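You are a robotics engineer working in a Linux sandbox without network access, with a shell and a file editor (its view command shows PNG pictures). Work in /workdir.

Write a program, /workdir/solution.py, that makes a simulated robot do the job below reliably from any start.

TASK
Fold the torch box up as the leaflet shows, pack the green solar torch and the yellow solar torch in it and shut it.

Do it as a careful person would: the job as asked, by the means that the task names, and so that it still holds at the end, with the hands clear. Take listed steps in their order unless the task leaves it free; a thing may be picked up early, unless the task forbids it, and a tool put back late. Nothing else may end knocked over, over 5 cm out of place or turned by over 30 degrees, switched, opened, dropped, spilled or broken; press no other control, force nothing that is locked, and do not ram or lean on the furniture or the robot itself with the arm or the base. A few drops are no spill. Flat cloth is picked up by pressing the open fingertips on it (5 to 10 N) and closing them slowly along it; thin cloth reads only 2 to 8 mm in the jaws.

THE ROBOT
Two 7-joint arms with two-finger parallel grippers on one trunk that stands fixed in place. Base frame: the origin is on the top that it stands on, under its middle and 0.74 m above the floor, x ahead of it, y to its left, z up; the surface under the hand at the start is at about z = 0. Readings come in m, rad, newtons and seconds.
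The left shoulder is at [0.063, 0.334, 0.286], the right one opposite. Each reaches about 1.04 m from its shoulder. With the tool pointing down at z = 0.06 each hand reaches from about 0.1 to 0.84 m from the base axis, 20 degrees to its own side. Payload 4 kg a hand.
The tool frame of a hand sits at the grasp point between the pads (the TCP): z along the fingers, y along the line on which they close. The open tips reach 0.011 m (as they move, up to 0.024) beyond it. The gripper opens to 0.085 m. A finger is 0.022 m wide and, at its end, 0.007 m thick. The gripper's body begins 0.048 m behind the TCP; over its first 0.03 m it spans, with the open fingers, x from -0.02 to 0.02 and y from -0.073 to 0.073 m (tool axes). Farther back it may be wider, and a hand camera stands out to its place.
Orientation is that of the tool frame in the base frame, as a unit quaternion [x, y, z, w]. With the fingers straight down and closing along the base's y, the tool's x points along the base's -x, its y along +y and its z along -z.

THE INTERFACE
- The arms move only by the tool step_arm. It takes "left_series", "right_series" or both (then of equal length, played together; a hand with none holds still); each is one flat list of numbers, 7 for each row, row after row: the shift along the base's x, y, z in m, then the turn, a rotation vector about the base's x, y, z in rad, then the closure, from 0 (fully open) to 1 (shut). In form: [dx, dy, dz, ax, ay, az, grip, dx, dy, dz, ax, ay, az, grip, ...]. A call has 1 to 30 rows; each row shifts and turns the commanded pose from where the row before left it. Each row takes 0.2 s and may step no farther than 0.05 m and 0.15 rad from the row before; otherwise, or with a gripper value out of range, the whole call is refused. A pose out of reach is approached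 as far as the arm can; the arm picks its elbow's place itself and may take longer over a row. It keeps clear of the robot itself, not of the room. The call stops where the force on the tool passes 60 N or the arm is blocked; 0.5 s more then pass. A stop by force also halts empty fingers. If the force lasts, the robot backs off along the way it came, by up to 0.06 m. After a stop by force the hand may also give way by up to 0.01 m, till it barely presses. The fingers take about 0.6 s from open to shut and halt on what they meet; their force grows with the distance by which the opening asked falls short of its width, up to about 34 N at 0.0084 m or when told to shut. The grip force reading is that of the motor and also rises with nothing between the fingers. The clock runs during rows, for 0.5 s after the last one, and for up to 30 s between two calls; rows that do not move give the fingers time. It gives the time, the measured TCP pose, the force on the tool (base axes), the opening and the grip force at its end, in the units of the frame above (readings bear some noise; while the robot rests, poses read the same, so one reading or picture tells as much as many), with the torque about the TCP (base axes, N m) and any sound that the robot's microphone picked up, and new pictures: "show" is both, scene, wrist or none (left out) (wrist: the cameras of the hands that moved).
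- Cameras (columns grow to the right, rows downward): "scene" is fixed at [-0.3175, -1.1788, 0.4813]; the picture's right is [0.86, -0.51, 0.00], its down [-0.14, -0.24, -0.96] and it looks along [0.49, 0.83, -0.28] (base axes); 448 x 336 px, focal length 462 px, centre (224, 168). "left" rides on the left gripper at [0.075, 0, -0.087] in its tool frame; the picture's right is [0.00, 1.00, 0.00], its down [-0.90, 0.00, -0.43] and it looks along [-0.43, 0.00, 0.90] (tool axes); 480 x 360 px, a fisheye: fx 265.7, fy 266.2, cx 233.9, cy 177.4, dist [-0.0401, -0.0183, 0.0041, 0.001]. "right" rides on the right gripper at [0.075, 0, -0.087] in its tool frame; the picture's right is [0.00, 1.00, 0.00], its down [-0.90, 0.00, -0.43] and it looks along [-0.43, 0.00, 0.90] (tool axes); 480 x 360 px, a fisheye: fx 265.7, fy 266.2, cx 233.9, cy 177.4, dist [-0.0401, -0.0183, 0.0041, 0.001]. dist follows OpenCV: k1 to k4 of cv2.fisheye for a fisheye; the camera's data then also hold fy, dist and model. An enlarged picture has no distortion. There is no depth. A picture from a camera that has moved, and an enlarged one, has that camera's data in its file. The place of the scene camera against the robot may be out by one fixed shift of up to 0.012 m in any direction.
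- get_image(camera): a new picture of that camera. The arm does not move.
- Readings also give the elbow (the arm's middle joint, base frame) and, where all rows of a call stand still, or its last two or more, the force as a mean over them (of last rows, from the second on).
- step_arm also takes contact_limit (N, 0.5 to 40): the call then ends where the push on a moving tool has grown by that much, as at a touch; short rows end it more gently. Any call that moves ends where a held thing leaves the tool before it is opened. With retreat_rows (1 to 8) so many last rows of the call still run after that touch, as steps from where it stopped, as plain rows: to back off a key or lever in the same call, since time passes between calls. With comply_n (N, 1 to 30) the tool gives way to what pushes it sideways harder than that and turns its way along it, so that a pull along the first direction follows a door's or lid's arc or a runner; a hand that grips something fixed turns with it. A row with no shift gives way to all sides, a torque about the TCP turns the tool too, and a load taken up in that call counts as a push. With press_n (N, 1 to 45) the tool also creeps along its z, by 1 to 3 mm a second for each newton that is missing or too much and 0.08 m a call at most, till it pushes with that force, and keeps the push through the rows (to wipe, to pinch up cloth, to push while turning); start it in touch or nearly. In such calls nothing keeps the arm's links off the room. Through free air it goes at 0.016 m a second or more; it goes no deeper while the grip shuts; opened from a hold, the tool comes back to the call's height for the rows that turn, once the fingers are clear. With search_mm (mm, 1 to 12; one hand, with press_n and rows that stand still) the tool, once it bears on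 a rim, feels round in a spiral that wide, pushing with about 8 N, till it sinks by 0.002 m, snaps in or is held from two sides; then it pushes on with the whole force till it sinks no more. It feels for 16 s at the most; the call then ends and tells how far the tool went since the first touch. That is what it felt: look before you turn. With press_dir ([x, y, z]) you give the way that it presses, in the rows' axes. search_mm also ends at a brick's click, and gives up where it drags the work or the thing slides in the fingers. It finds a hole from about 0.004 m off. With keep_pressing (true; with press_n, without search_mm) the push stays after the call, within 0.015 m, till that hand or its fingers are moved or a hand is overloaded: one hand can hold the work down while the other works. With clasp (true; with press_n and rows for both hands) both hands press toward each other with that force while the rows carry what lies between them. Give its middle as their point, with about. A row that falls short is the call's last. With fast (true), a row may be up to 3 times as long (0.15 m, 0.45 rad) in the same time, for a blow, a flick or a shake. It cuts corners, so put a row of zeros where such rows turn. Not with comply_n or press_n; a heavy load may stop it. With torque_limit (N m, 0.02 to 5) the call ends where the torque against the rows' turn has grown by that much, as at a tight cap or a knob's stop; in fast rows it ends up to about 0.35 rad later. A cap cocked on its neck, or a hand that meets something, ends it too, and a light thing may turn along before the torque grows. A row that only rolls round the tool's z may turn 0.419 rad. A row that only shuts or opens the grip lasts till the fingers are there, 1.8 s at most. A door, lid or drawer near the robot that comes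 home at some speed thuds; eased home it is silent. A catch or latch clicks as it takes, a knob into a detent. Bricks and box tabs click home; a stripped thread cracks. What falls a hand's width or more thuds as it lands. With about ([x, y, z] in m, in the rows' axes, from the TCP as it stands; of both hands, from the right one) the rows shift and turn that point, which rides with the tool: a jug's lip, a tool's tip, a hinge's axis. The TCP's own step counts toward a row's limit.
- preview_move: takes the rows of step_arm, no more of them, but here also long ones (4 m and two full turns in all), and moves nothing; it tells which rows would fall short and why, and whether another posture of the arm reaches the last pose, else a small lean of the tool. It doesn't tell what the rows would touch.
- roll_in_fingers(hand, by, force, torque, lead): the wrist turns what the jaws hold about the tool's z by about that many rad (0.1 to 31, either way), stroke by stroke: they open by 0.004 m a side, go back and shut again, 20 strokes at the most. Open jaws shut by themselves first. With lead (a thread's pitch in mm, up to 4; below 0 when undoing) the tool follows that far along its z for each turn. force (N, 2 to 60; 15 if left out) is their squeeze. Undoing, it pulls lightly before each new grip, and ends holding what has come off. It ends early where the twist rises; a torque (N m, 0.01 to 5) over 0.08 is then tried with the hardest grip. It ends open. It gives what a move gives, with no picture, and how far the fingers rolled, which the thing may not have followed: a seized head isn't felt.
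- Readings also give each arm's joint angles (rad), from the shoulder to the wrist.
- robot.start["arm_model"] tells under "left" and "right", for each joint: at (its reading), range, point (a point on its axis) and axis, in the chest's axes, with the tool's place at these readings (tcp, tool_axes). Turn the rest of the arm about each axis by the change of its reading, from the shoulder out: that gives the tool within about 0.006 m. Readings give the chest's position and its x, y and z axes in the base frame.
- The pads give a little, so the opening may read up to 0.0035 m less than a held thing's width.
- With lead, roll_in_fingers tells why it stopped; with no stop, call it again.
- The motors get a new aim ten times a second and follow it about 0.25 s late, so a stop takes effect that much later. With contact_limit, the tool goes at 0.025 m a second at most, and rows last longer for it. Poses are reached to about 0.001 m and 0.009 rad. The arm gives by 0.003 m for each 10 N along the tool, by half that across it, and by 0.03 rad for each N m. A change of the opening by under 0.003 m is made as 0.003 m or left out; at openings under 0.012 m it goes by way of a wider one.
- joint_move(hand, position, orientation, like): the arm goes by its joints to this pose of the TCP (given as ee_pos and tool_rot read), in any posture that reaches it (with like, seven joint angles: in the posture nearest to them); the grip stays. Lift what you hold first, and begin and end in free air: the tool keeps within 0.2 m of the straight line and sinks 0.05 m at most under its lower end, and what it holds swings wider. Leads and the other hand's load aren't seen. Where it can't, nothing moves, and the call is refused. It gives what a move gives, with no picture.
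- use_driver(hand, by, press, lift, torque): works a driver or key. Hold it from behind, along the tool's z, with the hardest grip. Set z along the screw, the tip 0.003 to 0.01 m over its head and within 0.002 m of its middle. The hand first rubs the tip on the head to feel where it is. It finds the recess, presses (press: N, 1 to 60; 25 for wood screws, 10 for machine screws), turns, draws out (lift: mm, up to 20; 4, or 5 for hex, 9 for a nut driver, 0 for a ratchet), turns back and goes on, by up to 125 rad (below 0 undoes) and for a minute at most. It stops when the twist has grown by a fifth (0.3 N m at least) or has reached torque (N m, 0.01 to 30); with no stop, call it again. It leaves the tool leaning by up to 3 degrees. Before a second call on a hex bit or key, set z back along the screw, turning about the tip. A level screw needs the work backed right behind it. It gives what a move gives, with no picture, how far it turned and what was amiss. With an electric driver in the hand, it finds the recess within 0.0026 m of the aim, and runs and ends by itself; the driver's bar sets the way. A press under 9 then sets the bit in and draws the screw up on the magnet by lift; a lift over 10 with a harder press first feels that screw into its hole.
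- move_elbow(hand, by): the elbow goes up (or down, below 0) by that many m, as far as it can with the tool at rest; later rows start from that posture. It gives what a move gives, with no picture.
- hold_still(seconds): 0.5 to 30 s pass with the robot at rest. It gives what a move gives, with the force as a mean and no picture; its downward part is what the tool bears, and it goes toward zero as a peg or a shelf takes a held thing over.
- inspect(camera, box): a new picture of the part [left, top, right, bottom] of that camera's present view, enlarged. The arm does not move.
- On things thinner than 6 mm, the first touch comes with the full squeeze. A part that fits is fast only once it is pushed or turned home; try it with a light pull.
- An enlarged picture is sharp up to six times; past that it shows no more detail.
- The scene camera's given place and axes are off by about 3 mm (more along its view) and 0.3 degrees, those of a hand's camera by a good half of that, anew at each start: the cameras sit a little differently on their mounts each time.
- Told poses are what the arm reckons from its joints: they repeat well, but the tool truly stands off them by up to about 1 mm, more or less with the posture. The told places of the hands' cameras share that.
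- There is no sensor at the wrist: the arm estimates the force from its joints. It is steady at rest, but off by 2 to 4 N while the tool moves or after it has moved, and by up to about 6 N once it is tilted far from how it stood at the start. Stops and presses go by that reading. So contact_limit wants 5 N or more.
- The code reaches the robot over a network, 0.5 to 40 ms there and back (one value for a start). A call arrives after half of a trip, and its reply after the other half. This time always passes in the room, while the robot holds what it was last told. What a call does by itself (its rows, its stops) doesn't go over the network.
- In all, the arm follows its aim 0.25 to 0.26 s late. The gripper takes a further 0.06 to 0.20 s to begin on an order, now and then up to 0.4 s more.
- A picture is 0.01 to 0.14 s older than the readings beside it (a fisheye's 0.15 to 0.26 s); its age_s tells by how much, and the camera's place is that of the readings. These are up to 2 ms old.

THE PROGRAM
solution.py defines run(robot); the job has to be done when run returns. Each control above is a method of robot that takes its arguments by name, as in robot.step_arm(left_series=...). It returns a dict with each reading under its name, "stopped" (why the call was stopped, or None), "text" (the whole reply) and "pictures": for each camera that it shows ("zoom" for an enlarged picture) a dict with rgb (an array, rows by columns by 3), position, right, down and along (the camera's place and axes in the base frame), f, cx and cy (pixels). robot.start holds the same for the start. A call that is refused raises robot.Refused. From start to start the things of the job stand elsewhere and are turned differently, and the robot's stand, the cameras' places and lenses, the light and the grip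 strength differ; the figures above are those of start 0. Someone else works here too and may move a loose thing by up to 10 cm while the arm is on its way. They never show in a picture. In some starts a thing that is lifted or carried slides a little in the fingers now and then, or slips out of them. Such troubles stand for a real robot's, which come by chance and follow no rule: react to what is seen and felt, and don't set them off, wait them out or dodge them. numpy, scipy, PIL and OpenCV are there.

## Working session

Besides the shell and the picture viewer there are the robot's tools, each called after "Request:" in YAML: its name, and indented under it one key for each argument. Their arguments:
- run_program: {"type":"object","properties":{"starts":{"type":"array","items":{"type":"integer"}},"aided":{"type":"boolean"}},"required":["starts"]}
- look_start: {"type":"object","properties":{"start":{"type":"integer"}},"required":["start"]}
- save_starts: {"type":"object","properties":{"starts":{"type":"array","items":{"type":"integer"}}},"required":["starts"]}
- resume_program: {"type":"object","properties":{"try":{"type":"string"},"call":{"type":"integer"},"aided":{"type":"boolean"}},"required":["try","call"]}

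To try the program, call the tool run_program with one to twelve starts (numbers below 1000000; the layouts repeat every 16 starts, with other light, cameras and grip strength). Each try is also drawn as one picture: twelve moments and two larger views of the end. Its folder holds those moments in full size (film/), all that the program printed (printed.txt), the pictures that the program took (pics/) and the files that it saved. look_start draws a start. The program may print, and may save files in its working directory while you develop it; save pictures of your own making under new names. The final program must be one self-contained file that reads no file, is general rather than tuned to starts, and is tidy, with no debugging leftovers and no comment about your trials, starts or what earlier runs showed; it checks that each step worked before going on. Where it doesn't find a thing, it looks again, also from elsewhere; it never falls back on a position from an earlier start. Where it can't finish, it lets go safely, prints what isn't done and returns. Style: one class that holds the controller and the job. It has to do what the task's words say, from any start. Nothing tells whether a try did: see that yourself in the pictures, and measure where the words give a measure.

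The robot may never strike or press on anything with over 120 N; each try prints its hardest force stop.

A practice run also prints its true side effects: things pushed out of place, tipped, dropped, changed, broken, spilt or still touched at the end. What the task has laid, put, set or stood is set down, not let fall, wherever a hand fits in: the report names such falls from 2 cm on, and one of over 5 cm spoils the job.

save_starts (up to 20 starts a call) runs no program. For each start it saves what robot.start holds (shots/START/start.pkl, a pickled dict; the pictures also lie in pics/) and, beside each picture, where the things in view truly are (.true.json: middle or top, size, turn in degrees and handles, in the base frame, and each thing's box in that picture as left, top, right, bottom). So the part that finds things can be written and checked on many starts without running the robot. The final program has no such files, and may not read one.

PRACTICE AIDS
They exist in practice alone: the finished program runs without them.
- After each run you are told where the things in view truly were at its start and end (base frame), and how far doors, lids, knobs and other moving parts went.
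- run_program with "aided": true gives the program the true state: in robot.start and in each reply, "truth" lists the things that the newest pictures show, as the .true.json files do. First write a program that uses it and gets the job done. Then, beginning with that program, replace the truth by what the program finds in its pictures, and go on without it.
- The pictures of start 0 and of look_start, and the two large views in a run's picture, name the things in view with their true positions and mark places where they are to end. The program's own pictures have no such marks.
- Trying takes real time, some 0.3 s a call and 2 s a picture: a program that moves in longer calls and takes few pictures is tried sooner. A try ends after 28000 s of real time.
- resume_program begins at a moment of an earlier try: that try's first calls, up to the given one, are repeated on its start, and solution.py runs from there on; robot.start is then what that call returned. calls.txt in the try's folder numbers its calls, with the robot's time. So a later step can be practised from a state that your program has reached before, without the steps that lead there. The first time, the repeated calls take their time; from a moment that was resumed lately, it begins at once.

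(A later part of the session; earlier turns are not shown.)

```bash
cd /workdir; cat src/c_look.py src/d_plan.py
```

```text
    # ------------------------------------------------------------------ looking

    def screen(self, hand, own):
        """The balls that may hide things from a hand's camera, given those of its own arm."""
        return np.vstack([np.vstack([self.fixtures(), self.standing(other(hand)), own[:ARM_BALLS]]) + [0, 0, 0, 0.008],
                          own[ARM_BALLS + 3:]])

    def view(self, hand):
        self.move(hand, [(None, None)], rest=1)
        picture = self.call("get_image", camera=hand)["pictures"][hand]
        view = remounted({"hand": hand, "position": np.array(picture["position"]), "dist": list(picture["dist"]),
                          "axes": np.column_stack([picture["right"], picture["down"], picture["along"]]),
                          "centre": np.array([picture["cx"], picture["cy"]]),
                          "focal": np.array([picture["f"], picture["fy"]])}, self.mount[hand])
        position, axes = self.pose(hand)
        self.camera[hand] = {**view, "position": (view["position"] - position) @ axes, "axes": axes.T @ view["axes"]}
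        height, width = picture["rgb"].shape[:2]
        pixels = np.stack(np.meshgrid(np.arange(0.5, width, 2), np.arange(0.5, height, 2)), axis=-1)
        covered = hidden(view["position"], rays(view, pixels), self.screen(hand, self.standing(hand)))
        return {**view, **colour_maps(picture["rgb"], covered.repeat(2, 0).repeat(2, 1)[:height, :width])}

    def look(self, spot, targets, before=()):
        """A view from above the spot that shows as many of the targets as can be, from elsewhere than before."""
        options = []
        for hand, angle, dx, dy in itertools.product(HANDS, range(0, 360, 90), (0, 0.06, -0.06, 0.12), (0, 0.08, -0.08, 0.16, -0.16)):
            camera, way = self.camera[hand], heading(self.box["yaw"] + angle)
            axes, eye = downward(way, 10, -way), spot * [1, 1, 0] + 0.02 * way + [dx, dy, 0.39]
            key = eye - axes @ camera["position"], axes, 1.0
            filled, slack = self.shape(hand, [key])
            if min(slack[0], gap(filled[0], self.shape(other(hand), [self.home(other(hand))])[0][0])) < 0.015:
                continue
            pixels = project({**camera, "position": eye, "axes": axes @ camera["axes"]}, targets)
            shown = (abs(pixels - camera["centre"]) < camera["centre"] - 8).all(1)
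            shown &= ~hidden(eye, unit(targets - eye), np.vstack([self.fixtures(), filled[0, :ARM_BALLS], filled[0, ARM_BALLS + 3:]]))
            again = sum(view["hand"] == hand and view["axes"][:, 0] @ axes[:, 1] > 0.7 for view in before)
            options.append((shown.mean() - np.hypot(dx, dy) - again - 0.15 * np.linalg.norm(key[0] - self.pose(hand)[0]), hand, key))
        if not options:
            raise Trouble("no hand can look there")
        _, hand, key = max(options, key=lambda option: option[0])
        self.go_home(other(hand))
        self.travel(hand, *key)
        return self.view(hand)

    def overview(self, stations):
        """Views from high stations, each given for the left hand as x, y and the camera's heading."""
        views = []
        for hand in HANDS:
            side = np.sign(self.shoulder[hand][1])
            self.go_home(other(hand))
            for x, y, camera in stations:
                key = np.array([x, side * y, 0.33]), downward(heading(side * camera)), 1.0
                if self.shape(hand, [key])[1][0] > 0.01:
                    self.travel(hand, *key)
                    views.append(self.view(hand))
        return views

    def survey(self):
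        """Find the table, the blank, the leaflet and the torches, and correct the cameras' mounts on the blank."""
        views = []
        for stations in (NEAR_STATIONS, FAR_STATIONS):
            views += self.overview(stations)
            chart = charted(views)
            self.table = settle([chart], "table", table_faces, [{"x": 0, "y": 0, "yaw": yaw} for yaw in (0, 60, 120)], 0.08, 0.001)
            self.find_leaflet(chart, views)
            card = chart["cells"][(chart["card"] > 0) & (self.support(chart["cells"]) > 0)]
            x, y, _ = np.median(card, axis=0) if len(card) else np.zeros(3)
            box = settle([chart], "card", card_faces, [{"x": x, "y": y, "yaw": yaw} for yaw in range(0, 360, 30)], 0.04, 0.002)
            if agreement([chart], "card", card_faces(box))[0] > 0.92:
                self.box, mount = fit_card(views, box, POSE_SPREAD, 0.0015)
                self.mount = {hand: self.mount[hand] + mount[hand] for hand in HANDS}
                views = [remounted(view, mount[view["hand"]]) for view in views]
                self.torches = self.search_torches(views)
                if len(self.torches) == 2:
                    return
        raise Trouble("the torches are not both in sight" if self.box else "the blank is not in sight")

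    def support(self, points):
        """How far inside the table's edge the points lie."""
        return (TABLE_HALF - abs((points[..., :3] - place(self.table)) @ turn(UP, self.table["yaw"])[:, :2])).min(axis=-1)

    def find_leaflet(self, chart, views):
        paper = cv2.morphologyEx((chart["paper"] > 0).astype(np.uint8), cv2.MORPH_OPEN, np.ones((3, 3))) > 0
        points = chart["cells"][paper & (self.support(chart["cells"]) > 0.01)]
        if len(points) > 300:
            x, y, _ = np.median(points, axis=0)
            starts = [{"x": x, "y": y, "yaw": self.table["yaw"] + yaw} for yaw in range(0, 360, 90)]
            self.leaflet = cKDTree(covering(leaflet_faces(settle(views, "paper", leaflet_faces, starts, 0.04, 0.002)), 12))

    def search_torches(self, views):
        """The torches that the views show on the table, at most two, the greener one first."""
        chart = charted(views)
        coloured = (chart["torch"] > 0) & (self.support(chart["cells"]) > -0.02)
        count, labels = cv2.connectedComponents(cv2.morphologyEx(coloured.astype(np.uint8), cv2.MORPH_CLOSE, np.ones((7, 7))))
        blobs = sorted((chart["cells"][labels == label] for label in range(1, count)), key=len, reverse=True)
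        found = []
        for blob in [blob for blob in blobs if len(blob) > 40][:5] * 2:
            near = [view for view in views if (sample(view["torch"], project(view, blob[None, ::5] + 0.02 * UP)) > 0).any()]
            if len(found) < 2 and near:
                starts = [{"x": blob[:, 0].mean(), "y": blob[:, 1].mean(), "yaw": yaw} for yaw in range(0, 360, 60)]
                torch = settle(near, "torch", torch_faces, starts, 0.03, 0.003)
                share, pixels = agreement(near, "torch", torch_faces(torch))
                if share > 0.75 and pixels > 500:
                    found.append((-overlap(near, "green", torch_faces(torch)) / pixels, torch))
                    views = [{**view, "torch": np.where(silhouette(view, torch_faces(torch)), np.int8(-1), view["torch"])}
                             for view in views]
        return [torch for _, torch in sorted(found, key=lambda pair: pair[0])]

    def see_box(self):
        """Look at the box anew: where it is, which of the outcomes came about, and how its panels stand."""
        views = []
        for again in range(3):
            expected = {**self.box, **self.outcomes[0]}
            views.append(self.look(self.at(0, 0.04), np.vstack(card_faces(expected))[::4], views))
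            starts = [{**expected, "x": expected["x"] + dx, "y": expected["y"] + dy}
                      for dx, dy in itertools.product((0, -0.07, 0.07)[:1 + 2 * again], repeat=2)]
            box = settle(views, "card", card_faces, starts, 0.02, 0.002)
            box = max(({**box, **outcome} for outcome in self.outcomes),
                      key=lambda b: overlap(views, "card", card_faces(b)) + 100 * (self.outcomes[0].items() <= b.items()))
            box = settle(views, "card", card_faces, [box], 0.008, 0.002)
            box = fit_card(views, box, {**POSE_SPREAD, **self.loose(box)})[0]
            share, pixels = agreement(views, "card", card_faces(box))
            if share > 0.95 and pixels > 8000:
                self.box, self.outcomes = box, [{}]
                return views
        raise Trouble("the box does not look as it should")

    @staticmethod
    def loose(box):
        """The creases whose angle may differ from what was last known, and by how many degrees."""
        locked = box.get("inner wall") == 90
        spreads = {}
        for name in panels():
            if box.get(name) and not (name.endswith("ear") and box[name] > 45) and name not in ("wall top", "inner wall"):
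                spreads[name] = 0.7 if locked and (name.endswith("side") or name == "front wall") else 4.0
        return spreads

    def check_box(self, hand):
        """With a hand about to go down: make sure that nobody has moved the box."""
        if self.wary:
            views = [self.view(hand)]
            box = settle(views, "card", card_faces, [self.box], 0.032, 0.004)
            gain = overlap(views, "card", card_faces(box)) - overlap(views, "card", card_faces(self.box))
            if gain > 3000 and np.linalg.norm(place(box) - place(self.box)) > 0.01:
                self.wary = False
                raise Trouble("the box is not where it was")

    def see_torches(self):
        """Find both torches anew, from above where they were or else from all round."""
        views = [self.look(place(torch), torch_points(torch)) for torch in self.torches]
        for stations in ((), NEAR_STATIONS, FAR_STATIONS):
            views += self.overview(stations) if stations else []
            torches = self.search_torches(views)
            if len(torches) == 2:
                self.torches = torches
                return
        raise Trouble("the torches are not both in sight")

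    # ------------------------------------------------------------------ planning a step

    @property
    def across(self):
        return heading(self.box["yaw"])

    @property
    def along(self):
        return heading(self.box["yaw"] + 90)

    @property
    def far(self):
        """The sign of u on the side that is away from the robot."""
        return 1 if self.across[0] > 0 else -1

    def at(self, u, v, z=0.0):
        return place(self.box) + u * self.across + v * self.along + z * UP

    def angle(self, panel):
        return self.box.get(panel, 0.0)

    def side_point(self, side, v, z):
        """The point at a height z over the middle of the upper part of a standing side."""
        return self.at(side * (SIDE_U + 0.054 * np.cos(np.radians(self.angle(f"{SIDES[side]} side")))), v, z)

    def packed(self, torch):
        """Whether all of the torch lies between the box's walls."""
        local = (torch_points(torch) - place(self.box)) @ turn(UP, self.box["yaw"])
        return self.angle("inner wall") == 90 and (abs(local[:, :2]) < [SIDE_U + 0.004, END_V + 0.004]).all()

    def things(self):
        """Points on the box and on the torches that are not in a hand."""
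        lying = [torch_points(torch) for torch in self.torches if not torch.get("held")]
        return np.vstack([np.zeros((0, 3)), *lying, *([covering(card_faces(self.box))] if self.box else [])])

    @contextlib.contextmanager
    def supposing(self, changes):
        box, self.box = self.box, {**self.box, **changes}
        try:
            yield
        finally:
            self.box = box

    def box_room(self, card):
        """What the box has to spare, filling these points: to the robot, the leaflet and the table's edge."""
        weight = np.array([np.vstack(card_faces(self.box)).mean(0), place(self.box)])
        standing = specks(card[card[:, 2] > 0.005])
        return min(gap(standing, self.fixtures()) - 0.002, clearance(standing, self.leaflet) - 0.008,
                   self.support(weight).min() - 0.035)

    def pins(self, hand, spots, card):
        """The ways for a hand to hold the card down at one of the spots (cost, u, v), the best first."""
        leans = [(0, UP)] + [(25, heading(self.box["yaw"] + way)) for way in range(0, 360, 45)]
        tools = [(0.0001 * lean[0], downward(heading(self.box["yaw"] + camera), *lean))
                 for camera in range(0, 360, 90) for lean in leans]
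        spots = [(cost, self.at(u, v, CARD)) for cost, u, v in spots if self.support(self.at(u, v)) > 0.02]
        if not spots:
            return []
        costs, keys = zip(*((cost + extra, (point + abs(axes[2, :2]) @ [PAD_HALF, PAD_THICK] * UP - TIP * axes[:, 2], axes, 1.0))
                            for cost, point in spots for extra, axes in tools))
        filled, slack = self.shape(hand, keys, chained=False)
        slack = np.minimum(slack, self.shape(hand, [(p + HOVER * UP, axes, 1.0) for p, axes, _ in keys], chained=False)[1])
        slack[slack > 0] = np.minimum(slack[slack > 0], clearance(filled[slack > 0], card) + 0.01)
        order = np.argsort(costs - np.minimum(slack, AMPLE))
        return [(slack[i], costs[i], keys[i], filled[i]) for i in order if slack[i] > 0]

    def share(self, strokes, spots=(), card=None, chained=True):
        """The plan with the most room: a hand, one of the strokes (cost, keys, details), and a pin for the other hand.

        With no spots the other hand stays at home. card holds the points that the card will fill."""
        best, best_score = None, -1.0
        chance = np.random.default_rng(self.attempt)
        for hand in HANDS:
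            partners = None
            for cost, keys, details in strokes:
                cost += chance.uniform(0, 0.003 * self.attempt)
                if AMPLE - cost <= best_score:
                    continue
                spread = [keys[i] for i in np.unique(np.linspace(0, len(keys) - 1, 14).round().astype(int))]
                filled, slack = self.shape(hand, [(keys[0][0] + HOVER * UP, *keys[0][1:])] + spread, chained)
                filled, slack = filled.reshape(-1, 4), min(slack.min(), AMPLE)
                if slack <= 0 or slack - cost <= best_score:
                    continue
                if partners is None and spots:
                    partners = self.pins(other(hand), spots, cKDTree(card[card[:, 2] > 0.012]))
                elif partners is None:
                    partners = [(AMPLE, 0.0, None, self.shape(other(hand), [self.home(other(hand))])[0][0])]
                for pin_slack, pin_cost, pin, pin_filled in partners:
                    if min(pin_slack, AMPLE) - pin_cost - cost <= best_score:
                        break
                    room = min(slack, pin_slack, gap(pin_filled, filled))
                    if room > 0 and room - pin_cost - cost > best_score:
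                        best, best_score = Plan(room, hand, details, pin, np.vstack([filled, pin_filled])), room - pin_cost - cost
        return best

    def station(self, favourite):
        """The pose square to the robot at a given x, and shifted by a given amount the way that the lid points."""
        way = np.sign(self.along[1])
        return {"x": favourite[0], "y": way * favourite[1], "yaw": 90 - 90 * way}

    def places(self, favourite):
        """Poses for the box, those near the favourite one first."""
        middle = self.station(favourite)
        changes = itertools.product(np.arange(-0.12, 0.07, 0.015), np.arange(-0.18, 0.19, 0.03), (0, -12, 12, -24, 24))
        for dx, dy, spin in sorted(changes, key=lambda c: np.hypot(c[0], 0.6 * c[1]) + 0.002 * abs(c[2])):
            yield {"x": middle["x"] + dx, "y": middle["y"] + dy, "yaw": middle["yaw"] + spin}

    def plan_drag(self, pose):
        """A way to slide the box to the pose by one of its standing sides, or None."""
        start = np.array([self.box["x"], self.box["y"], self.box["yaw"]])
        end = np.array([pose["x"], pose["y"], start[2] + wrap(pose["yaw"] - start[2])])
        for share in (0.5, (1, 0, 1), (0, 1, 0), (1, 0, 0)):
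            corner = start + (end - start) * share
            path = [dict(zip(("x", "y", "yaw"), p)) for p in np.r_[np.linspace(start, corner, 6), np.linspace(corner, end, 6)[1:]]]
            cards, rooms, grasps = [], [], collections.defaultdict(list)
            for step in path:
                with self.supposing(step):
                    cards.append(covering(card_faces(self.box), 3))
                    rooms.append([self.box_room(cards[-1]), clearance(specks(cards[-1]), self.leaflet) - 0.008])
                    for side, v, facing in itertools.product(self.handles(), (0, -0.045, 0.045), (1, -1)):
                        grasps[side, v, facing].append((self.side_point(side, v, WALL - 0.024 + TIP), downward(facing * self.along), 0.55))
            if (np.min(rooms, axis=0) > np.minimum(rooms[0], 0) - 0.002).all():
                plan = self.share([(0.05 * abs(v), keys, (keys, pose)) for (_, v, _), keys in grasps.items()])
                if plan and plan.room > 0.004:
                    return plan._replace(filled=np.vstack([plan.filled, specks(np.vstack(cards))]))
        return None

    def handles(self):
        return [side for side, name in SIDES.items() if self.angle(f"{name} side") > 75]

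    def prepare(self, strokes, spots, states, favourite):
        """Plan a step in which the card goes through the states; first move the box and the torches if need be."""
        def plan_at(pose):
            with self.supposing(pose):
                card = local @ turn(UP, self.box["yaw"]).T + place(self.box)
                plan = self.share(strokes(), spots, card) if self.box_room(card) > 0 else None
                return plan and plan._replace(filled=np.vstack([plan.filled, specks(card)]))

        wanted = 0.012
        for _ in range(6):
            local = np.vstack([covering(card_faces({**self.box, **state, "x": 0, "y": 0, "yaw": 0})) for state in [{}, *states]])
            local = local[np.unique((local / 0.006).round(), axis=0, return_index=True)[1]]
            plan, haul = plan_at({}), None
            if self.handles() and not (plan and plan.room > wanted):
                for option, pose in itertools.islice(((o, p) for p in self.places(favourite) if (o := plan_at(p))), 25):
                    if option.room > (plan.room if plan else 0) + 0.003 and (way := self.plan_drag(pose)):
                        plan, haul = option, way
                        if plan.room > 0.016:
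                            break
            if plan is None:
                raise Trouble("there is no place where the hands can do this")
            filled = np.vstack([plan.filled, haul.filled]) if haul else plan.filled
            filled = filled[filled[:, 2] - filled[:, 3] < 0.08]
            blocking = [torch for torch in self.torches
                        if not self.packed(torch) and clearance(filled, cKDTree(torch_points(torch))) < 0.012]
            if blocking:
                self.park(blocking[0], filled)
            elif haul:
                self.drag(haul)
                wanted = 0.003
            else:
                return plan
        raise Trouble("the box does not stay where it is put")
```

```bash
cd /workdir; cat src/e_steps.py
```

```text
    # ------------------------------------------------------------------ handling the card

    def approach(self, hand, key, grip):
        """Bring a hand to hover over a key while the other one is at home."""
        self.go_home(other(hand))
        self.travel(hand, key[0] + HOVER * UP, key[1], grip)
        self.check_box(hand)

    def pin(self, plan, press=0.006):
        """Hold the card down on the table with the shut fingertips of the hand that does not fold."""
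        hand = other(plan.hand)
        self.approach(hand, plan.pin, 1.0)
        self.shift(hand, (0.008 - HOVER) * UP, step=0.02)
        self.shift(hand, -(0.008 + press) * UP, step=0.004)
        if self.force(hand)[2] < 7:
            raise Trouble("the card is not pinned")

    def unpin(self, plan):
        self.shift(other(plan.hand), 0.025 * UP, step=0.012)

    def pinch(self, hand, key):
        self.approach(hand, key, 0.55)
        self.move(hand, [key[:2]], step=0.015)
        self.take_hold(hand, "card", 0.75, 0.9, 1.0)

    def drag(self, plan):
        """Take a side between the fingers and slide the box to a new place."""
        hand, (keys, pose) = plan.hand, plan.stroke
        self.pinch(hand, keys[0])
        self.outcomes = [pose]
        self.move(hand, [(p + 0.001 * UP, axes) for p, axes, _ in keys] + [keys[-1][:2]], step=0.015, swing=0.05)
        self.box, self.outcomes = {**self.box, **pose}, [{}]
        self.release(hand, 0.65)
        self.shift(hand, 0.05 * UP, step=0.02)
        self.see_box()

    @staticmethod
    def leading(point, inward, camera):
        """The key that puts the leading edge of the shut fingertips at the point."""
        axes = downward(camera)
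        return point - axes @ [np.sign(camera @ inward) * PAD_HALF, 0, TIP], axes, 1.0

    def prying_stroke(self, hinge, outward, length, camera, angle=38):
        """Push on the edge of a flat panel, carry it a little way up by friction and let it go.

        None if the finger would catch the table's edge instead."""
        def key(degrees, radius):
            return self.leading(hinge + radius * raised(outward, degrees) - depth * UP, -outward, camera)

        margin = self.support(hinge + length * outward)
        if -0.012 < margin < 0.018:
            return None
        depth = 0.0015 if margin > 0 else 0.003
        return ([key(0, length + 0.008)], [key(a, length - 0.003) for a in np.linspace(0, angle, 9)],
                [key(angle, length + 0.012), key(0.37 * angle, length + 0.012)])

    def pry_up(self, hand, approach, lift, release):
        """Play a prying stroke, fitted to where the finger feels the edge. Returns the edge's offset."""
        inward = unit(lift[0][0] - approach[-1][0])
        self.travel(hand, approach[0][0] + 0.01 * UP, *approach[0][1:])
        self.move(hand, approach, step=0.006)
        for extra in (-0.002, 0.0, 0.002, 0.004, 0.006):
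            self.move(hand, [(lift[0][0] + extra * inward, None)], step=0.003)
            lag = (self.aim[hand][0] - self.pose(hand)[0]) @ inward
            if lag > 0.0021:
                break
        else:
            raise Trouble("the finger does not feel the edge of the card")
        offset = (extra + 0.003 - lag) * inward
        self.move(hand, shifted(lift, offset + 0.0004 * self.attempt * inward), step=0.008)
        self.wait(3)
        self.move(hand, shifted(release, offset), step=0.015)
        return offset

    def get_under(self, plan, pry, keys, lifted):
        """Pin the card and bring the finger to the first key, prying the panel up unless it is lifted already."""
        if not lifted:
            return shifted(keys, self.pry_up(plan.hand, *pry))
        self.travel(plan.hand, keys[0][0] + 0.01 * UP, *keys[0][1:])
        return keys

    def folding_stroke(self, hinge, outward, length, angle, camera):
        """Come under the lifted edge, walk the panel upright, then fold it over by its back."""
        points = [hinge + (length + 0.01) * outward + 0.003 * UP]
        for a in [*np.arange(16, 90, 7.0), *np.arange(90, angle, 10.0), angle]:
            back = hinge + CARD / 2 * raised(outward, a - 90)
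            points.append(back + length * raised(outward, a) - 0.001 * outward - (0.015 + back[2]) * UP if a < 90
                          else back + (length - 0.016) * raised(outward, a) + CARD / 2 * UP)
        return [self.leading(point, -outward, camera) for point in points]

    def fold_over(self, panel, hinges, way, length, angle, spots, favourite, outcome):
        """Crease a panel that lies on the table so far that it springs back to where it is wanted.

        hinges are (cost, u, v) on its crease; way is the direction in u and v in which it lies."""
        def strokes():
            outward, found = way[0] * self.across + way[1] * self.along, []
            for (cost, u, v), facing in itertools.product(hinges, (1, -1)):
                pry = self.prying_stroke(self.at(u, v), outward, length, facing * outward)
                fold = self.folding_stroke(self.at(u, v), outward, length, angle, facing * outward)
                found += [(cost, sum(pry, []) + fold, (pry, fold, outward))] if pry else []
            return found

        plan = self.prepare(strokes, spots, [{panel: a} for a in np.linspace(0, angle, 13)], favourite)
        hand, (pry, fold, outward) = plan.hand, plan.stroke
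        self.pin(plan)
        self.outcomes = [outcome] + [{panel: a} for a in (1, 20, 35, 50, 65, 78, 104)]
        fold = self.get_under(plan, pry, fold, self.angle(panel) > 18)
        self.move(hand, fold, step=0.01)
        self.wait(7)
        back = fold[:-int(angle / 20) - 2:-1]
        self.move(hand, back + [(back[-1][0] + 0.015 * outward, None)], step=0.015)
        self.shift(hand, 0.04 * UP)
        self.unpin(plan)
        self.see_box()

    # ------------------------------------------------------------------ the leaflet's steps

    def raise_side(self, side):
        name = SIDES[side]
        hinges = [(0.02 * abs(v), side * SIDE_U, v) for v in (0, -0.035, 0.035, -0.068, 0.068)]
        spots = [(0.02 * abs(v) + 0.02 * abs(u), -side * u, v) for u in (0.0, 0.025, 0.05, -0.015) for v in (0, -0.06, 0.06)]
        self.fold_over(f"{name} side", hinges, (side, 0), WALL, 163 if self.angle(f"{name} side") > 70 else 160, spots,
                       TRAY_STATION, {f"{name} side": 92, f"{name} front ear": -30, f"{name} back ear": -30})

    def fold_ear(self, side, end):
        """Take an ear between the fingers and turn it about its crease into the box."""
        def strokes():
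            hinge = self.side_point(side, end * EAR_V, 0.046 + TIP)
            ways = [np.cos(a) * end * self.along - np.sin(a) * side * self.across
                    for a in np.radians(np.linspace(self.angle(ear), 153, 21))]
            options = [[(hinge + 0.042 * way, downward(facing * way), 0.55 if way is ways[0] else 1.0) for way in ways]
                       for facing in (1, -1)]
            return [(0.0, keys, keys) for keys in options]

        ear = f"{SIDES[side]} {ENDS[end]} ear"
        _, hand, keys, _, _ = self.prepare(strokes, (), [{ear: a} for a in range(0, 150, 30)], TRAY_STATION)
        self.pinch(hand, keys[0])
        self.outcomes = [{ear: a} for a in (87, -30, -10, 10)]
        self.move(hand, keys[1:])
        self.wait(7)
        self.move(hand, keys[:12:-1])
        self.release(hand, 0.75)
        self.shift(hand, 0.04 * UP, step=0.02)
        self.see_box()

    def front_point(self, u, root, roll, reach):
        """A point on the outer face of the inner wall, for given angles of the front wall and of the roll."""
        def way(degrees):
            return raised(-self.along, degrees)

        return (self.at(u, -END_V, CARD / 2) + WALL * way(root) + 0.005 * way(root + roll / 2)
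                + reach * way(root + roll) + CARD / 2 * way(root + roll - 90))

    def front_stroke(self, u, first, second, sway):
        """Lift the far edge of the inner wall, push the front wall upright, then roll the wall over."""
        def swayed(axes, part=1.0):
            return turn(np.cross(UP, self.far * self.across), sway * part) @ axes

        def nose(point, lean=0.0, under=0.0):
            axes = swayed(downward(first * self.along, lean, -self.along), (lean / 30) ** 2)
            return point - axes @ [first * PAD_HALF, 0, TIP - under], axes, 1.0

        def fork(point, lean, opening, offset):
            axes = swayed(downward(second * self.across, lean, -self.along))
            ahead = np.sign(axes[:, 1] @ self.along) * axes[:, 1]
            return point - offset * ahead - tip_reach(opening) * axes[:, 2], axes, 1 - opening / OPENING

        pry = self.prying_stroke(self.at(u, -END_V), -self.along, FRONT, first * self.along)
        lift = [nose(self.at(u, -END_V - FRONT - 0.01, 0.01))]
        lift += [nose(self.front_point(u, root, roll, 0.063), lean, under) for root, roll, lean, under in
                 ((12, 2, 5, 0.018), (17, 6, 18, 0.02), (22, 10, 30, 0.023), (28, 14, 30, 0.026), (35, 16, 30, 0.028))]
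        lift += [nose(self.front_point(u, root, 18, 0.037), 30) for root in (45, 55, 65, 75, 85, 90)]
        roll = [fork(self.front_point(u, 90, roll, 0.037), 30, opening, opening / 2 + PAD_THICK)
                for roll, opening in ((30, 0), (35, 0.02), (45, 0.045), (58, 0.045), (70, 0.045))]
        roll += [fork(self.at(u, -END_V - CARD / 2, z), lean, opening, -opening / 2) for z, lean, opening in
                 ((0.054, 30, 0.045), (0.052, 15, 0.045), (0.046, 0, 0.045), (0.032, 0, 0.04),
                  (0.024, 0, 0.03), (0.02, 0, 0.02), (0.02, 0, 0.012))]
        return pry, lift, roll

    def roll_front_wall(self):
        def strokes():
            found = []
            for u, first, second, sway in itertools.product((0, 0.02, -0.02), (1, -1), (1, -1), (0, 12)):
                pry, lift, roll = self.front_stroke(u, first, second, sway)
                found += [(0.05 * abs(u) + 0.0004 * sway, sum(pry, []) + lift + roll, (pry, lift, roll))] if pry else []
            return found

        def state(root, roll):
            return {"front wall": root, "wall top": roll / 2, "inner wall": roll / 2}

        spots = [(0.02 * v, u, v) for u in (0, -0.03, 0.03) for v in (0.02, 0.04, 0.055)]
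        states = [state(a, 0) for a in range(15, 90, 15)] + [state(90, a) for a in range(30, 181, 15)]
        plan = self.prepare(strokes, spots, states, TRAY_STATION)
        hand, (pry, lift, roll) = plan.hand, plan.stroke
        self.pin(plan, press=0.007)
        self.outcomes = [state(90, 180)] + [state(*pair) for pair in itertools.product((1, 15, 30, 45, 60), (0, 30, 60, 90, 120))]
        keys = self.get_under(plan, pry, lift + roll, self.angle("front wall") > 12)
        self.move(hand, keys[:len(lift)], step=0.008, swing=0.07)
        self.wait(3)
        self.move(hand, keys[len(lift):], step=0.012, swing=0.1)
        self.clicks = 0
        self.take_hold(hand, "card", 1.0)
        for _ in range(4):
            if self.clicks < 2:
                with contextlib.suppress(Trouble):
                    self.shift(hand, -0.003 * UP, step=0.002, rest=1)
        self.release(hand, 0.7)
        self.shift(hand, 0.075 * UP, step=0.02)
        self.unpin(plan)
        self.see_box()

    def fold_flap(self):
        hinges = [(0.02 * abs(u), u, FLAP_V) for u in (0, -0.035, 0.035, -0.07, 0.07)]
        spots = [(0.0, u, v) for u in (0, -0.04, 0.04, -0.08, 0.08) for v in (0.17, 0.19)]
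        self.fold_over("flap", hinges, (0, 1), FLAP, 100, spots, LID_STATION, {"flap": 57})

    def fold_wing(self, side):
        wing = f"{SIDES[side]} wing"
        hinges = [(0.0, side * WING_U, v) for v in (0.228, 0.245, 0.262)]
        spots = [(0.0, -side * u, v) for u in (0, 0.03, 0.06) for v in (0.17, 0.21, 0.25)]
        self.fold_over(wing, hinges, (side, 0), WING, 160 if self.angle(wing) > 70 else 157, spots, LID_STATION, {wing: 92})

    def lid_point(self, u, angles, reach):
        """A point on the outer face of the last panel, for angles of the back wall, the lid and the flap."""
        lengths = (WALL, LID)[:len(angles) - 1] + (reach,)
        return (self.at(u, END_V, CARD / 2) + CARD / 2 * raised(self.along, sum(angles) - 90)
                + sum(length * raised(self.along, a) for length, a in zip(lengths, np.cumsum(angles))))

    def lid_stroke(self, u, facing, sway):
        """Come under the end of the lid, stand the back wall up with it, tuck the flap in and press the lid home."""
        def key(angles, reach, lean=0.0, under=0.0, edge=1.0):
            axes = (turn(np.cross(UP, self.far * self.across), sway * max(lean, 0) / 30)
                    @ downward(facing * self.along, lean, self.along))
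            return self.lid_point(u, angles, reach) - axes @ [-facing * edge * PAD_HALF, 0, TIP - under], axes, 1.0

        pry = self.prying_stroke(self.at(u, END_V), self.along, WALL + LID + 0.001, facing * self.along, 27)
        pry = pry and ([key((1, 0), LID + 0.045)] + pry[0], pry[1], [key((back, 0), LID + 0.045) for back in (16, 3)])
        scoop = [key((0, 5.5), LID + 0.01, 0, 0.014)]
        scoop += [key(angles, LID - 0.001, lean, under) for angles, lean, under in
                  (((0, 5.5), 0, 0.014), ((2, 9), 0, 0.014), ((5, 12), 8, 0.014), ((8, 14), 20, 0.016), ((13, 14), 30, 0.019))]
        upright = [key((back, 14), LID, 30, 0.022) for back in (19, 26, 33, 40, 46)]
        upright += [key(angles, reach, lean) for angles, reach, lean in
                    (((54, 14), 0.135, 30), ((62, 14), 0.13, 30), ((66, 15), 0.1, 30), ((70, 16), 0.07, 30),
                     ((80, 18), 0.07, 27), ((90, 20), 0.07, 18))]
        tuck = [key((90, 32), 0.07, 8)]
        tuck += [key((90, lid), reach) for lid, reach in ((42, 0.075), (52, 0.09), (60, 0.11), (62, 0.13), (62, LID))]
        tuck += [key((90, 62), LID, edge=-1.0)]
        tuck += [key((89, 62, 66), depth, edge=-1.0) for depth in (0.012, 0.024, 0.036)]
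        tuck += [key(angles, 0.036, lean, edge=-1.0) for angles, lean in
                 (((88, 63, 76), 0), ((87, 64, 86), -5), ((86, 65, 96), -10), ((86, 66, 105), -15),
                  ((86, 71, 104), -15), ((86, 76, 102), -15), ((86, 76, 85), -15))]
        tuck += [key((86, 70), LID + 0.02, -10, edge=-1.0), key((86, 66), LID, edge=0.0)]
        tuck += [key((87, lid), LID - 0.018) for lid in (68, 76, 82, 88, 93.5)]
        return pry, scoop + upright, [key((11, 12), LID + 0.035, 30, 0.022)] + upright + tuck

    def lid_strokes(self):
        for u, facing, sway in itertools.product((0, 0.04, -0.04, 0.07), (1, -1), (0, 15)):
            yield 0.05 * abs(u) + 0.0003 * sway, *self.lid_stroke(self.far * u, facing, sway)

    def raise_back_wall(self):
        def strokes():
            return [(cost, pry[0] + lift, (pry, lift)) for cost, pry, lift, _ in self.lid_strokes() if pry]

        spots = [(0.0, u, v) for u in (0, -0.04, 0.04) for v in (-0.005, -0.02, -0.035, -0.05)]
        states = [{"back wall": a, "lid": 14} for a in range(0, 91, 15)] + [{"back wall": 90, "lid": 22}]
        plan = self.prepare(strokes, spots, states, LID_STATION)
        hand, (pry, lift) = plan.hand, plan.stroke
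        self.pin(plan)
        self.outcomes = [{"back wall": back, "lid": lid} for back, lid in ((35, 7), (1, 1), (10, 3), (22, 5), (50, 10))]
        lift = self.get_under(plan, pry, lift, self.angle("back wall") > 10)
        self.move(hand, lift, step=0.015, swing=0.1)
        self.wait(7)
        self.move(hand, lift[:5:-1], step=0.025)
        self.shift(hand, 0.05 * self.along)
        self.unpin(plan)
        self.see_box()

    def shut_lid(self):
        def strokes():
            return [(cost, keys, keys) for cost, _, _, keys in self.lid_strokes()]

        states = [{"back wall": a, "lid": 14} for a in (50, 70)] + [{"back wall": 90, "lid": a} for a in (20, 45, 70)]
        _, hand, keys, _, _ = self.prepare(strokes, (), states, LID_STATION)
        self.approach(hand, keys[0], 1.0)
        self.outcomes = [{"back wall": back, "lid": lid, "flap": flap} for back, lid, flap in
                         ((88, 92, 88), (88, 80, 75), (85, 65, 60), (70, 60, 60), (55, 55, 60), (55, 40, 60), (40, 15, 57))]
        self.move(hand, keys, step=0.012, swing=0.1)
        self.wait(7)
        self.shift(hand, 0.03 * UP, step=0.005)
        self.wait(5)
        self.see_box()

    # ------------------------------------------------------------------ the torches

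    @staticmethod
    def grasp(torch, facing, lean):
        spin = turn(UP, torch["yaw"])
        return place(torch) + spin @ TORCH_GRIP, downward(facing * spin[:, 0], lean, spin[:, 0])

    def plan_carry(self, torch, places, leans):
        """The best way to take a torch by its body to one of the places (cost, torch)."""
        around = self.things()
        around = cKDTree(around[(around[:, 2] > 0.012) & (cKDTree(torch_points(torch)).query(around)[0] > 1e-6)])
        strokes = []
        for facing, lean in itertools.product((1, -1), leans):
            start = *self.grasp(torch, facing, lean), 0.3
            if clearance(self.shape(HANDS[0], [start])[0][0, ARM_BALLS:], around) > -0.008:
                strokes += [(cost + 0.0003 * abs(lean), [start, (*self.grasp(goal, facing, lean), 0.4)], (facing, lean, goal))
                            for cost, goal in places]
        return self.share(sorted(strokes, key=lambda stroke: stroke[0]), chained=False)

    def carry(self, torch, plan, floor):
        hand, (facing, lean, goal) = plan.hand, plan.stroke
        position, axes = self.grasp(torch, facing, lean)
        self.go_home(other(hand))
        self.travel(hand, position + HOVER * UP, axes, 0.15)
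        views = [self.view(hand)]
        seen = settle(views, "torch", torch_faces, [torch], 0.008, 0.0005)
        share, pixels = agreement(views, "torch", torch_faces(seen))
        if share < 0.85 or pixels < 1500 or np.linalg.norm(place(seen) - place(torch)) > 0.025:
            raise Trouble("the torch is not where it was")
        torch.update(seen)
        position, axes = self.grasp(torch, facing, lean)
        if self.move(hand, [(position + 0.05 * UP, axes, 0.25), (position, None)], contact_limit=10):
            raise Trouble("the fingers do not get round the torch")
        load = (torch_points(torch)[::3] - position) @ axes
        self.take_hold(hand, (position, axes, load), 0.35, 0.5, 1.0)
        if not 0.028 < self.width(hand) < 0.05:
            raise Trouble("the torch is not between the fingers")
        torch["held"] = True
        self.shift(hand, 0.02 * UP, step=0.01)
        position, axes = self.grasp(goal, facing, lean)
        self.set_down(hand, position + floor * UP, axes, load)
        torch.update(goal, held=False)

    def set_down(self, hand, position, axes, load):
        self.travel(hand, position + 0.09 * UP, axes, load=load)
        if self.width(hand) < 0.025:
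            raise Trouble("the torch has slipped out")
        self.move(hand, [(position, None)], contact_limit=8)
        if self.pose(hand)[0][2] > position[2] + 0.02:
            raise Trouble("the torch does not go down")
        self.release(hand, 0.38)
        self.shift(hand, HOVER * UP, step=0.02)

    def park(self, torch, keep_clear=np.zeros((0, 4))):
        """Lay a torch aside, clear of the given balls and, if it can be, of where the box is yet to go."""
        rolled = {"front wall": 90, "wall top": 90, "inner wall": 90}
        stations = [{}, self.station(TRAY_STATION), {**self.station(LID_STATION), **rolled}]
        cards = [covering(card_faces({**self.box, **station}), 3) for station in stations[::2 if self.angle("inner wall") == 90 else 1]]
        corridor = cKDTree(np.vstack([a + part * (b - a) for a, b in zip(cards, cards[1:]) for part in np.linspace(0, 1, 5)]))
        grid = np.array(list(itertools.product(np.arange(-0.2, 0.6, 0.02), np.arange(-0.8, 0.81, 0.02), range(0, 180, 45))))
        half = 0.06 * np.array([heading(yaw) for yaw in grid[:, 2]])
        middles = grid * [1, 1, 0] + 0.025 * UP
        bodies = balls(middles - half, middles + half, 0.03, 4)
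        second = [torch_points(t) for t in self.torches if t is not torch]
        free = ((self.support(bodies).min(1) > 0.04) & (gap(bodies, self.fixtures()) > 0.02)
                & (clearance(bodies, cKDTree(np.vstack([*second, self.leaflet.data * [1, 1, 0]]))) > 0.04)
                & (clearance(bodies, cKDTree(np.vstack([cards[0], keep_clear[keep_clear[:, 3] == 0, :3]]))) > 0.025)
                & (gap(bodies, np.vstack([keep_clear[keep_clear[:, 3] > 0], self.post])) > 0.02))
        reach = np.min([np.linalg.norm(middles - shoulder * [1, 1, 0], axis=1) for shoulder in self.shoulder.values()], axis=0)
        costs = (0.3 * np.maximum(0.08 - clearance(bodies, corridor), 0) + 0.2 * np.maximum(0.08 - self.support(bodies).min(1), 0)
                 + 0.3 * np.maximum(0.28 - reach, 0) + 0.1 * np.maximum(0.15 - grid[:, 0], 0)
                 + 0.015 * np.linalg.norm(middles - place(torch), axis=1))
        places = [(costs[i], {"x": grid[i, 0], "y": grid[i, 1], "yaw": grid[i, 2] + flip})
                  for i in np.flatnonzero(free)[np.argsort(costs[free])][:240:2] for flip in (0, 180)]
        plan = self.plan_carry(torch, places, (0, 15, -15, 30, -30))
        if plan is None:
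            raise Trouble("there is no place to lay a torch aside")
        self.carry(torch, plan, 0.0)
        self.see_box()

    def pack(self):
        """Lay the next torch in the box, across it; the second one goes head to tail with the first."""
        torch = next(torch for torch in self.torches if not self.packed(torch))
        first = [t for t in self.torches if self.packed(t)]
        v = 0.044 if first and (place(first[0]) - place(self.box)) @ self.along < 0.012 else -0.019
        turns = [180 * (heading(first[0]["yaw"]) @ self.across > 0)] if first else [0, 180]
        places = [(0.0, {"x": self.at(0, v)[0], "y": self.at(0, v)[1], "yaw": self.box["yaw"] + spin}) for spin in turns]
        plan = self.plan_carry(torch, places, (0, 15, -15))
        if plan is None:
            self.park(torch)
            return self.pack()
        self.carry(torch, plan, CARD)
        views = self.see_box()
        torch.update(settle(views, "torch", torch_faces, [torch], 0.004, 0.001))
        if agreement(views, "torch", torch_faces(torch))[0] < 0.75:
            raise Trouble("the torch does not lie in the box")

    # ------------------------------------------------------------------ the job

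    def let_go(self):
        """Put back what is carried, open the fingers that hold something and take both hands away."""
        for hand in HANDS:
            self.aim[hand] = self.pose(hand)
            with contextlib.suppress(Trouble):
                if isinstance(self.holding[hand], tuple) and self.width(hand) > 0.025:
                    self.set_down(hand, *self.holding[hand])
            with contextlib.suppress(Trouble):
                if self.holding[hand]:
                    self.release(hand, max(1 - (self.width(hand) + 0.016) / OPENING, 0))
                if self.pose(hand)[0][2] < 0.15:
                    self.shift(hand, 0.04 * UP, step=0.01)
        for torch in self.torches:
            torch["held"] = False
        for hand in HANDS:
            self.go_home(hand)

    def insist(self, what, finished, step):
        """Do a step till it is seen to be finished; after trouble, let go and look at everything anew."""
        self.wary, troubled = True, False
        for self.attempt in range(6):
            try:
                if troubled:
                    self.let_go()
                    self.see_box()
                    self.see_torches()
                    troubled = False
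                if not finished():
                    step()
                if finished():
                    return
            except Trouble as trouble:
                print(f"While trying to {what}: {trouble}.")
                troubled = True
        raise Trouble(f"the robot could not {what}")

    def steps(self):
        """The job in its order: what a step is for, how to tell that it is finished, and the step."""
        def stands(panel, least):
            return lambda: self.angle(panel) >= least

        sides = self.far, -self.far
        for side in sides:
            yield f"raise the {SIDES[side]} side", stands(f"{SIDES[side]} side", 87), functools.partial(self.raise_side, side)
        for end, side in itertools.product((1, -1), sides):
            ear = f"{SIDES[side]} {ENDS[end]} ear"
            yield f"fold the {ear} in", stands(ear, 45), functools.partial(self.fold_ear, side, end)
        yield "roll the front wall into its slots", stands("inner wall", 90), self.roll_front_wall
        yield "crease the flap", stands("flap", 48), self.fold_flap
        for side in sides:
            yield f"crease the {SIDES[side]} wing", stands(f"{SIDES[side]} wing", 86), functools.partial(self.fold_wing, side)
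        yield "raise the back wall", lambda: self.angle("back wall") + self.angle("lid") > 30, self.raise_back_wall
        yield "pack the first torch", lambda: any(map(self.packed, self.torches)), self.pack
        yield "pack the second torch", lambda: all(map(self.packed, self.torches)), self.pack
        yield "shut the lid", lambda: self.angle("back wall") + self.angle("lid") > 172, self.shut_lid

    def work(self):
        try:
            self.unwind()
            self.survey()
            for step in self.steps():
                self.insist(*step)
            print("The box is folded, packed and shut.")
        except Trouble as trouble:
            print(f"Not done: {trouble}, and the steps after that are left.")
        with contextlib.suppress(Trouble):
            self.let_go()


def run(robot):
    TorchPacker(robot).work()
```

```bash
cd /workdir; cat runs/044_start16/log.txt | cut -c1-220; cat dev/w.py mk.sh res.sh; ls runs/044_start16
```

```text
#37 survey (0.174,-0.156,10.5) err(-0.5,1.1,0.5) tilt 0 table [ 0.293 -0.146  0.   ] torches [array([  0.266,   0.234, -24.   ]), array([ 0.261, -0.455, 19.5  ])] leaflet [ 0.38   0.123  0.416 -0.295]
!! While trying to raise the right side: the card is not pinned.
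  #57 see1 (0.173,-0.155,10.5) err(-0.6,1.9,0.5) tilt 0 ag 0.980 F7
  #98 see1 (0.168,-0.157,12.3) err(-0.8,1.9,0.3) tilt 0 rs=4/0 rfe=-28/0 rbe=-26/0 ag 0.982 F9
  #131 see1 (0.162,-0.159,14.4) err(-0.3,1.5,0.4) tilt 0 ag 0.980 F8
  #165 see1 (0.158,-0.161,15.1) err(-0.8,2.1,0.1) tilt 0 ag 0.981 F7
  #194 see1 (0.155,-0.162,15.8) err(0.3,1.7,-0.2) tilt 0 rs=93/92 rfe=-30/-29 rbe=-29/-29 ag 0.977 F17
37-194 raise the right side: r27 tries 5 t=491
  #201 grasp left w=42.0 [0.244 0.241 0.029] local err [-8.2 -0.2  0. ]
  #211 see1 (0.155,-0.162,15.7) err(-0.2,1.5,-0.3) tilt 0 ag 0.978 F2
  #226 see1 (0.253,0.059,0.0) err(-0.5,0.6,0.0) tilt 0 rs=89/90 ag 0.977 F3
  #251 see1 (0.252,0.060,-0.1) err(-0.9,1.5,-0.1) tilt 0 ls=93/93 lfe=-30/-32 lbe=-32/-32 ag 0.974 F17
194-251 raise the left side: r29 tries 1 t=639
  #270 see1 (0.260,0.055,2.7) err(-0.3,1.1,-0.3) tilt 0 rfe=-24/-23 rbe=87/86 ag 0.974 F4
251-270 fold the right back ear in: l20 tries 1 t=695
  #290 see1 (0.254,0.045,-3.7) err(-1.4,2.1,0.3) tilt 0 ls=90/89 lbe=87/82 ag 0.977 F2
270-290 fold the left back ear in: r25 tries 1 t=748
  #304 see1 (0.258,0.053,-7.1) err(-0.2,1.5,-0.1) tilt 0 rfe=87/87 ag 0.977 F3
290-304 fold the right front ear in: r28 tries 1 t=788
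  #319 see1 (0.268,0.059,0.1) err(-0.7,0.1,0.1) tilt 0 ag 0.976 F4
  #333 see1 (0.264,0.063,2.6) err(-0.0,0.2,-0.4) tilt 0 lfe=87/87 ag 0.977 F2
304-333 fold the left front ear in: l22 tries 1 t=859
  #366 see1 (0.264,0.065,2.6) err(-1.3,1.8,-0.4) tilt 0 fw=90/90 wt=90/82 iw=90/98 rfe=87/90 ag 0.981 F39
333-366 roll the front wall into its slots: r24 tries 1 t=935
  #389 see1 (0.264,0.064,2.6) err(-1.5,1.5,0.6) tilt 0 flap=55/None lfe=87/90 ag 0.980 F13
366-389 crease the flap: l30 tries 1 t=981
  #412 see1 (0.264,0.065,2.8) err(-0.6,1.0,-0.2) tilt 0 rw=93/None ag 0.982 F10
389-412 crease the right wing: l29 tries 1 t=1034
  #427 see1 (0.244,-0.115,0.3) err(-1.3,-1.3,0.3) tilt 0 ag 0.976 F2
  #452 see1 (0.244,-0.114,0.4) err(-1.3,0.9,0.4) tilt 0 lw=93/None ag 0.980 F16
412-452 crease the left wing: r27 tries 1 t=1128
  #475 see1 (0.243,-0.117,-0.3) err(-2.0,0.2,-0.3) tilt 0 iw=90/96 bw=9/None lid=6/None flap=58/56 rw=87/None rbe=87/88 lw=86/93 lbe=87/86 ag 0.988 F21
!! While trying to raise the back wall: the finger does not feel the edge of the card.
  #498 see1 (0.244,-0.117,-0.0) err(-1.3,0.2,-0.0) tilt 0 bw=-2/None lid=-2/None flap=60/75 rw=87/93 lw=76/None ag 0.991 F11
  #572 see1 (0.244,-0.116,-0.3) err(-0.2,1.5,-0.3) tilt 0 wt=90/84 bw=2/None lid=8/None flap=57/None rw=93/None lw=93/None ag 0.985 F17
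  #601 see1 (0.245,-0.119,-1.3) err(-0.5,0.1,-0.3) tilt 0 lid=4/None flap=61/None rw=79/93 lw=85/None ag 0.987 F11
!! While trying to raise the back wall: the finger does not feel the edge of the card.
  #626 see1 (0.245,-0.119,-1.4) err(-0.2,0.2,-0.4) tilt 0 bw=0/None lid=2/None flap=65/75 rw=69/93 lw=78/None ag 0.991 F11
!! While trying to raise the back wall: the finger does not feel the edge of the card.
452-651 raise the back wall: l19 tries 6 t=1580
!! Not done: the robot could not raise the back wall, and the steps after that are left.

# ---------------------------------------------------------------- dev wrapper
import pickle, time, base64, traceback
np.set_printoptions(precision=3, suppress=True, linewidth=200)
STATE = None
def log(*a):
    with open('log.txt', 'a') as f: print(*a, file=f)
def short(n): return ''.join(w[0] for w in n.split()) if ' ' in n else n
class Dev(TorchPacker):
    n = 0; maxf = 0
    def call(self, name, **a):
        try: r = super().call(name, **a)
        finally: self.n += 1
        if r.get('truth'):
            self.fresh = {t['name'].replace('torch box ', '').replace('lid ', ''): t for t in r['truth']}
        if name == 'step_arm':
            f = max(np.linalg.norm(self.force(h)) for h in HANDS); self.maxf = max(self.maxf, f)
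            if r['stopped']: log('   [%d] stop:' % self.n, r['stopped'][:110])
        for l in r['text'].split('\n'):
            if l.startswith('heard'): log('   [%d]' % self.n, l)
        return r
    def compare(self):
        T = getattr(self, 'fresh', {}); out = []
        if 'torch box' in T:
            b = T['torch box']; out.append('err(%.1f,%.1f,%.1f) tilt %s' % (1000 * (self.box['x'] - b['centre'][0]), 1000 * (self.box['y'] - b['centre'][1]), wrap(self.box['yaw'] - b['yaw']), b.get('tilt')))
        last = getattr(self, 'last', {}); self.last = dict(last)
        for p in panels():
            pair = (round(self.angle(p)), round(T[p]['now']) if p in T and 'now' in T[p] else None); o = last.get(p, (0, 0))
            if abs(pair[0] - o[0]) > 1 or (pair[1] is not None and abs(pair[1] - (o[1] or 0)) > 1): out.append('%s=%s/%s' % (short(p), *pair)); self.last[p] = pair
        return '(%.3f,%.3f,%.1f) ' % (self.box['x'], self.box['y'], self.box['yaw']) + ' '.join(out)
    def see_box(self):
        v = super().see_box(); log('  #%d see%d' % (self.n, len(v)), self.compare(), 'ag %.3f F%.0f' % (agreement(v, 'card', card_faces(self.box))[0], self.maxf)); self.maxf = 0; return v
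    def survey(self):
        super().survey(); log('#%d survey' % self.n, self.compare(), 'table', np.array(list(self.table.values())), 'torches', [np.array(list(t.values())) for t in self.torches], 'leaflet', self.leaflet.data[[0, 43]][:, :2].ravel() if self.leaflet.n else None)
    def prepare(self, *a):
        p = super().prepare(*a); self.note = '%s%.0f' % (p.hand[0], p.room * 1000); return p
    def take_hold(self, hand, what, *g):
        super().take_hold(hand, what, *g)
        if isinstance(what, tuple):
            T = getattr(self, 'fresh', {}); t = min((t for k, t in T.items() if 'solar torch' in k), key=lambda t: np.linalg.norm(t['centre'] - what[0]), default=None)
            log('  #%d grasp %s w=%.1f' % (self.n, hand, 1000 * self.width(hand)), what[0], t and 'local err %s' % ((what[0] - t['centre']) @ turn(UP, t['yaw'] + 90) * 1000 - [-14, 0, 5]).round(1))
    def insist(self, what, finished, step):
        if finished(): return
        state = {k: v for k, v in self.__dict__.items() if k not in ('robot', 'reading', 'fresh')}
        pickle.dump(state, open('state_%d.pkl' % self.n, 'wb')); n0 = self.n; self.note = ''
        try: super().insist(what, finished, step)
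        finally: log('%d-%d %s: %s tries %d t=%.0f' % (n0, self.n, what, self.note, self.attempt + 1, self.reading['time']))
        if what == globals().get('STOP'): raise Trouble('stop')
_print = print
def print(*a, **k):
    if 'file' not in k: log('!!', *a)
    _print(*a, **k)
def run(robot):
    if STATE:
        j = Dev.__new__(Dev); j.__dict__.update(pickle.loads(base64.b64decode(STATE))); j.robot, j.reading = robot, robot.start
        j.unwind = j.survey = lambda: None
        insist = j.insist
        def first(*a):
            j.__dict__.pop('unwind', 0); j.__dict__.pop('survey', 0); j.__dict__.pop('insist', 0); insist(*a)
        j.insist = first
    else: j = Dev(robot)
    try: j.work()
    except Exception: log(traceback.format_exc()); raise
#!/bin/bash
cd /workdir; cat src/*.py > main2.py; cat main2.py "$@" > solution.py
python3 -m py_compile solution.py
#!/bin/bash
# res.sh RUN CALL [extra.py]: build a solution that resumes from the saved state
python3 -c "
import base64;print('STATE = %r'%base64.b64encode(open('/workdir/runs/$1/state_$2.pkl','rb').read()).decode())" > /tmp/state.py
/workdir/mk.sh dev/w.py /tmp/state.py "${@:3}"
calls.txt
film
film.png
log.txt
pics
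printed.txt
solution.py
state_194.pkl
state_251.pkl
state_270.pkl
state_290.pkl
state_304.pkl
state_333.pkl
state_366.pkl
state_37.pkl
state_389.pkl
state_412.pkl
state_452.pkl
```

```bash
cd /workdir; sed -n 195,222p runs/044_start28/calls.txt | cut -c1-260; echo; sed -n 352,368p runs/044_start16/calls.txt | cut -c1-260; cat runs/044_start16/printed.txt | head; grep -rn "heard" dev/*.py main.py | head; ls runs/044_start28/pics | head -50
```

```text
195 482.3 s step_arm
196 483.6 s step_arm
197 487.4 s step_arm
198 488.3 s step_arm
199 489.4 s step_arm
200 493.3 s step_arm
201 496.9 s hold_still
202 498.8 s step_arm
203 505.3 s step_arm
204 507.2 s step_arm
205 510.7 s hold_still
206 517.2 s step_arm
207 518.3 s step_arm
208 519.6 s step_arm
209 520.7 s step_arm
210 521.8 s step_arm
211 522.9 s step_arm
212 524.0 s step_arm
213 526.5 s step_arm
214 528.0 s step_arm
215 529.1 s step_arm
216 533.2 s step_arm
217 536.0 s step_arm
218 537.2 s move_elbow
219 538.1 s step_arm
220 538.1 s get_image
221 546.6 s step_arm
222 548.0 s move_elbow

352 910.0 s step_arm
353 911.1 s step_arm
354 912.3 s step_arm
355 913.4 s step_arm
356 914.5 s step_arm
357 917.1 s step_arm
358 918.4 s step_arm
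359 919.5 s step_arm
360 924.5 s step_arm
361 925.3 s move_elbow
362 926.4 s joint_move
363 932.1 s step_arm
364 933.8 s move_elbow
365 934.7 s step_arm
366 934.7 s get_image
367 941.7 s step_arm
368 943.0 s move_elbow
While trying to raise the right side: the card is not pinned.
While trying to raise the back wall: the finger does not feel the edge of the card.
While trying to raise the back wall: the finger does not feel the edge of the card.
While trying to raise the back wall: the finger does not feel the edge of the card.
Not done: the robot could not raise the back wall, and the steps after that are left.
dev/aid.py:27:            if 'click' in l or 'thud' in l or 'sound' in l or 'heard' in l: print('   [%d]' % self.n, l)
dev/main_v1.py:110:        self.clicks += sum(line.count("click") for line in reply["text"].splitlines() if line.startswith("heard"))
dev/w.py:20:            if l.startswith('heard'): log('   [%d]' % self.n, l)
main.py:110:        self.clicks += sum(line.count("click") for line in reply["text"].splitlines() if line.startswith("heard"))
000_left.json
000_left.png
000_right.json
000_right.png
000_scene.json
000_scene.png
010_left.json
010_left.png
014_left.json
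014_left.png
018_left.json
018_left.png
022_left.json
022_left.png
026_left.json
026_left.png
033_right.json
033_right.png
037_right.json
037_right.png
041_right.json
041_right.png
044_right.json
044_right.png
048_right.json
048_right.png
053_right.json
053_right.png
082_left.json
082_left.png
091_right.json
091_right.png
114_left.json
114_left.png
121_right.json
121_right.png
134_right.json
134_right.png
144_left.json
144_left.png
158_left.json
158_left.png
161_left.json
161_left.png
175_left.json
175_left.png
183_right.json
183_right.png
195_right.json
195_right.png
```

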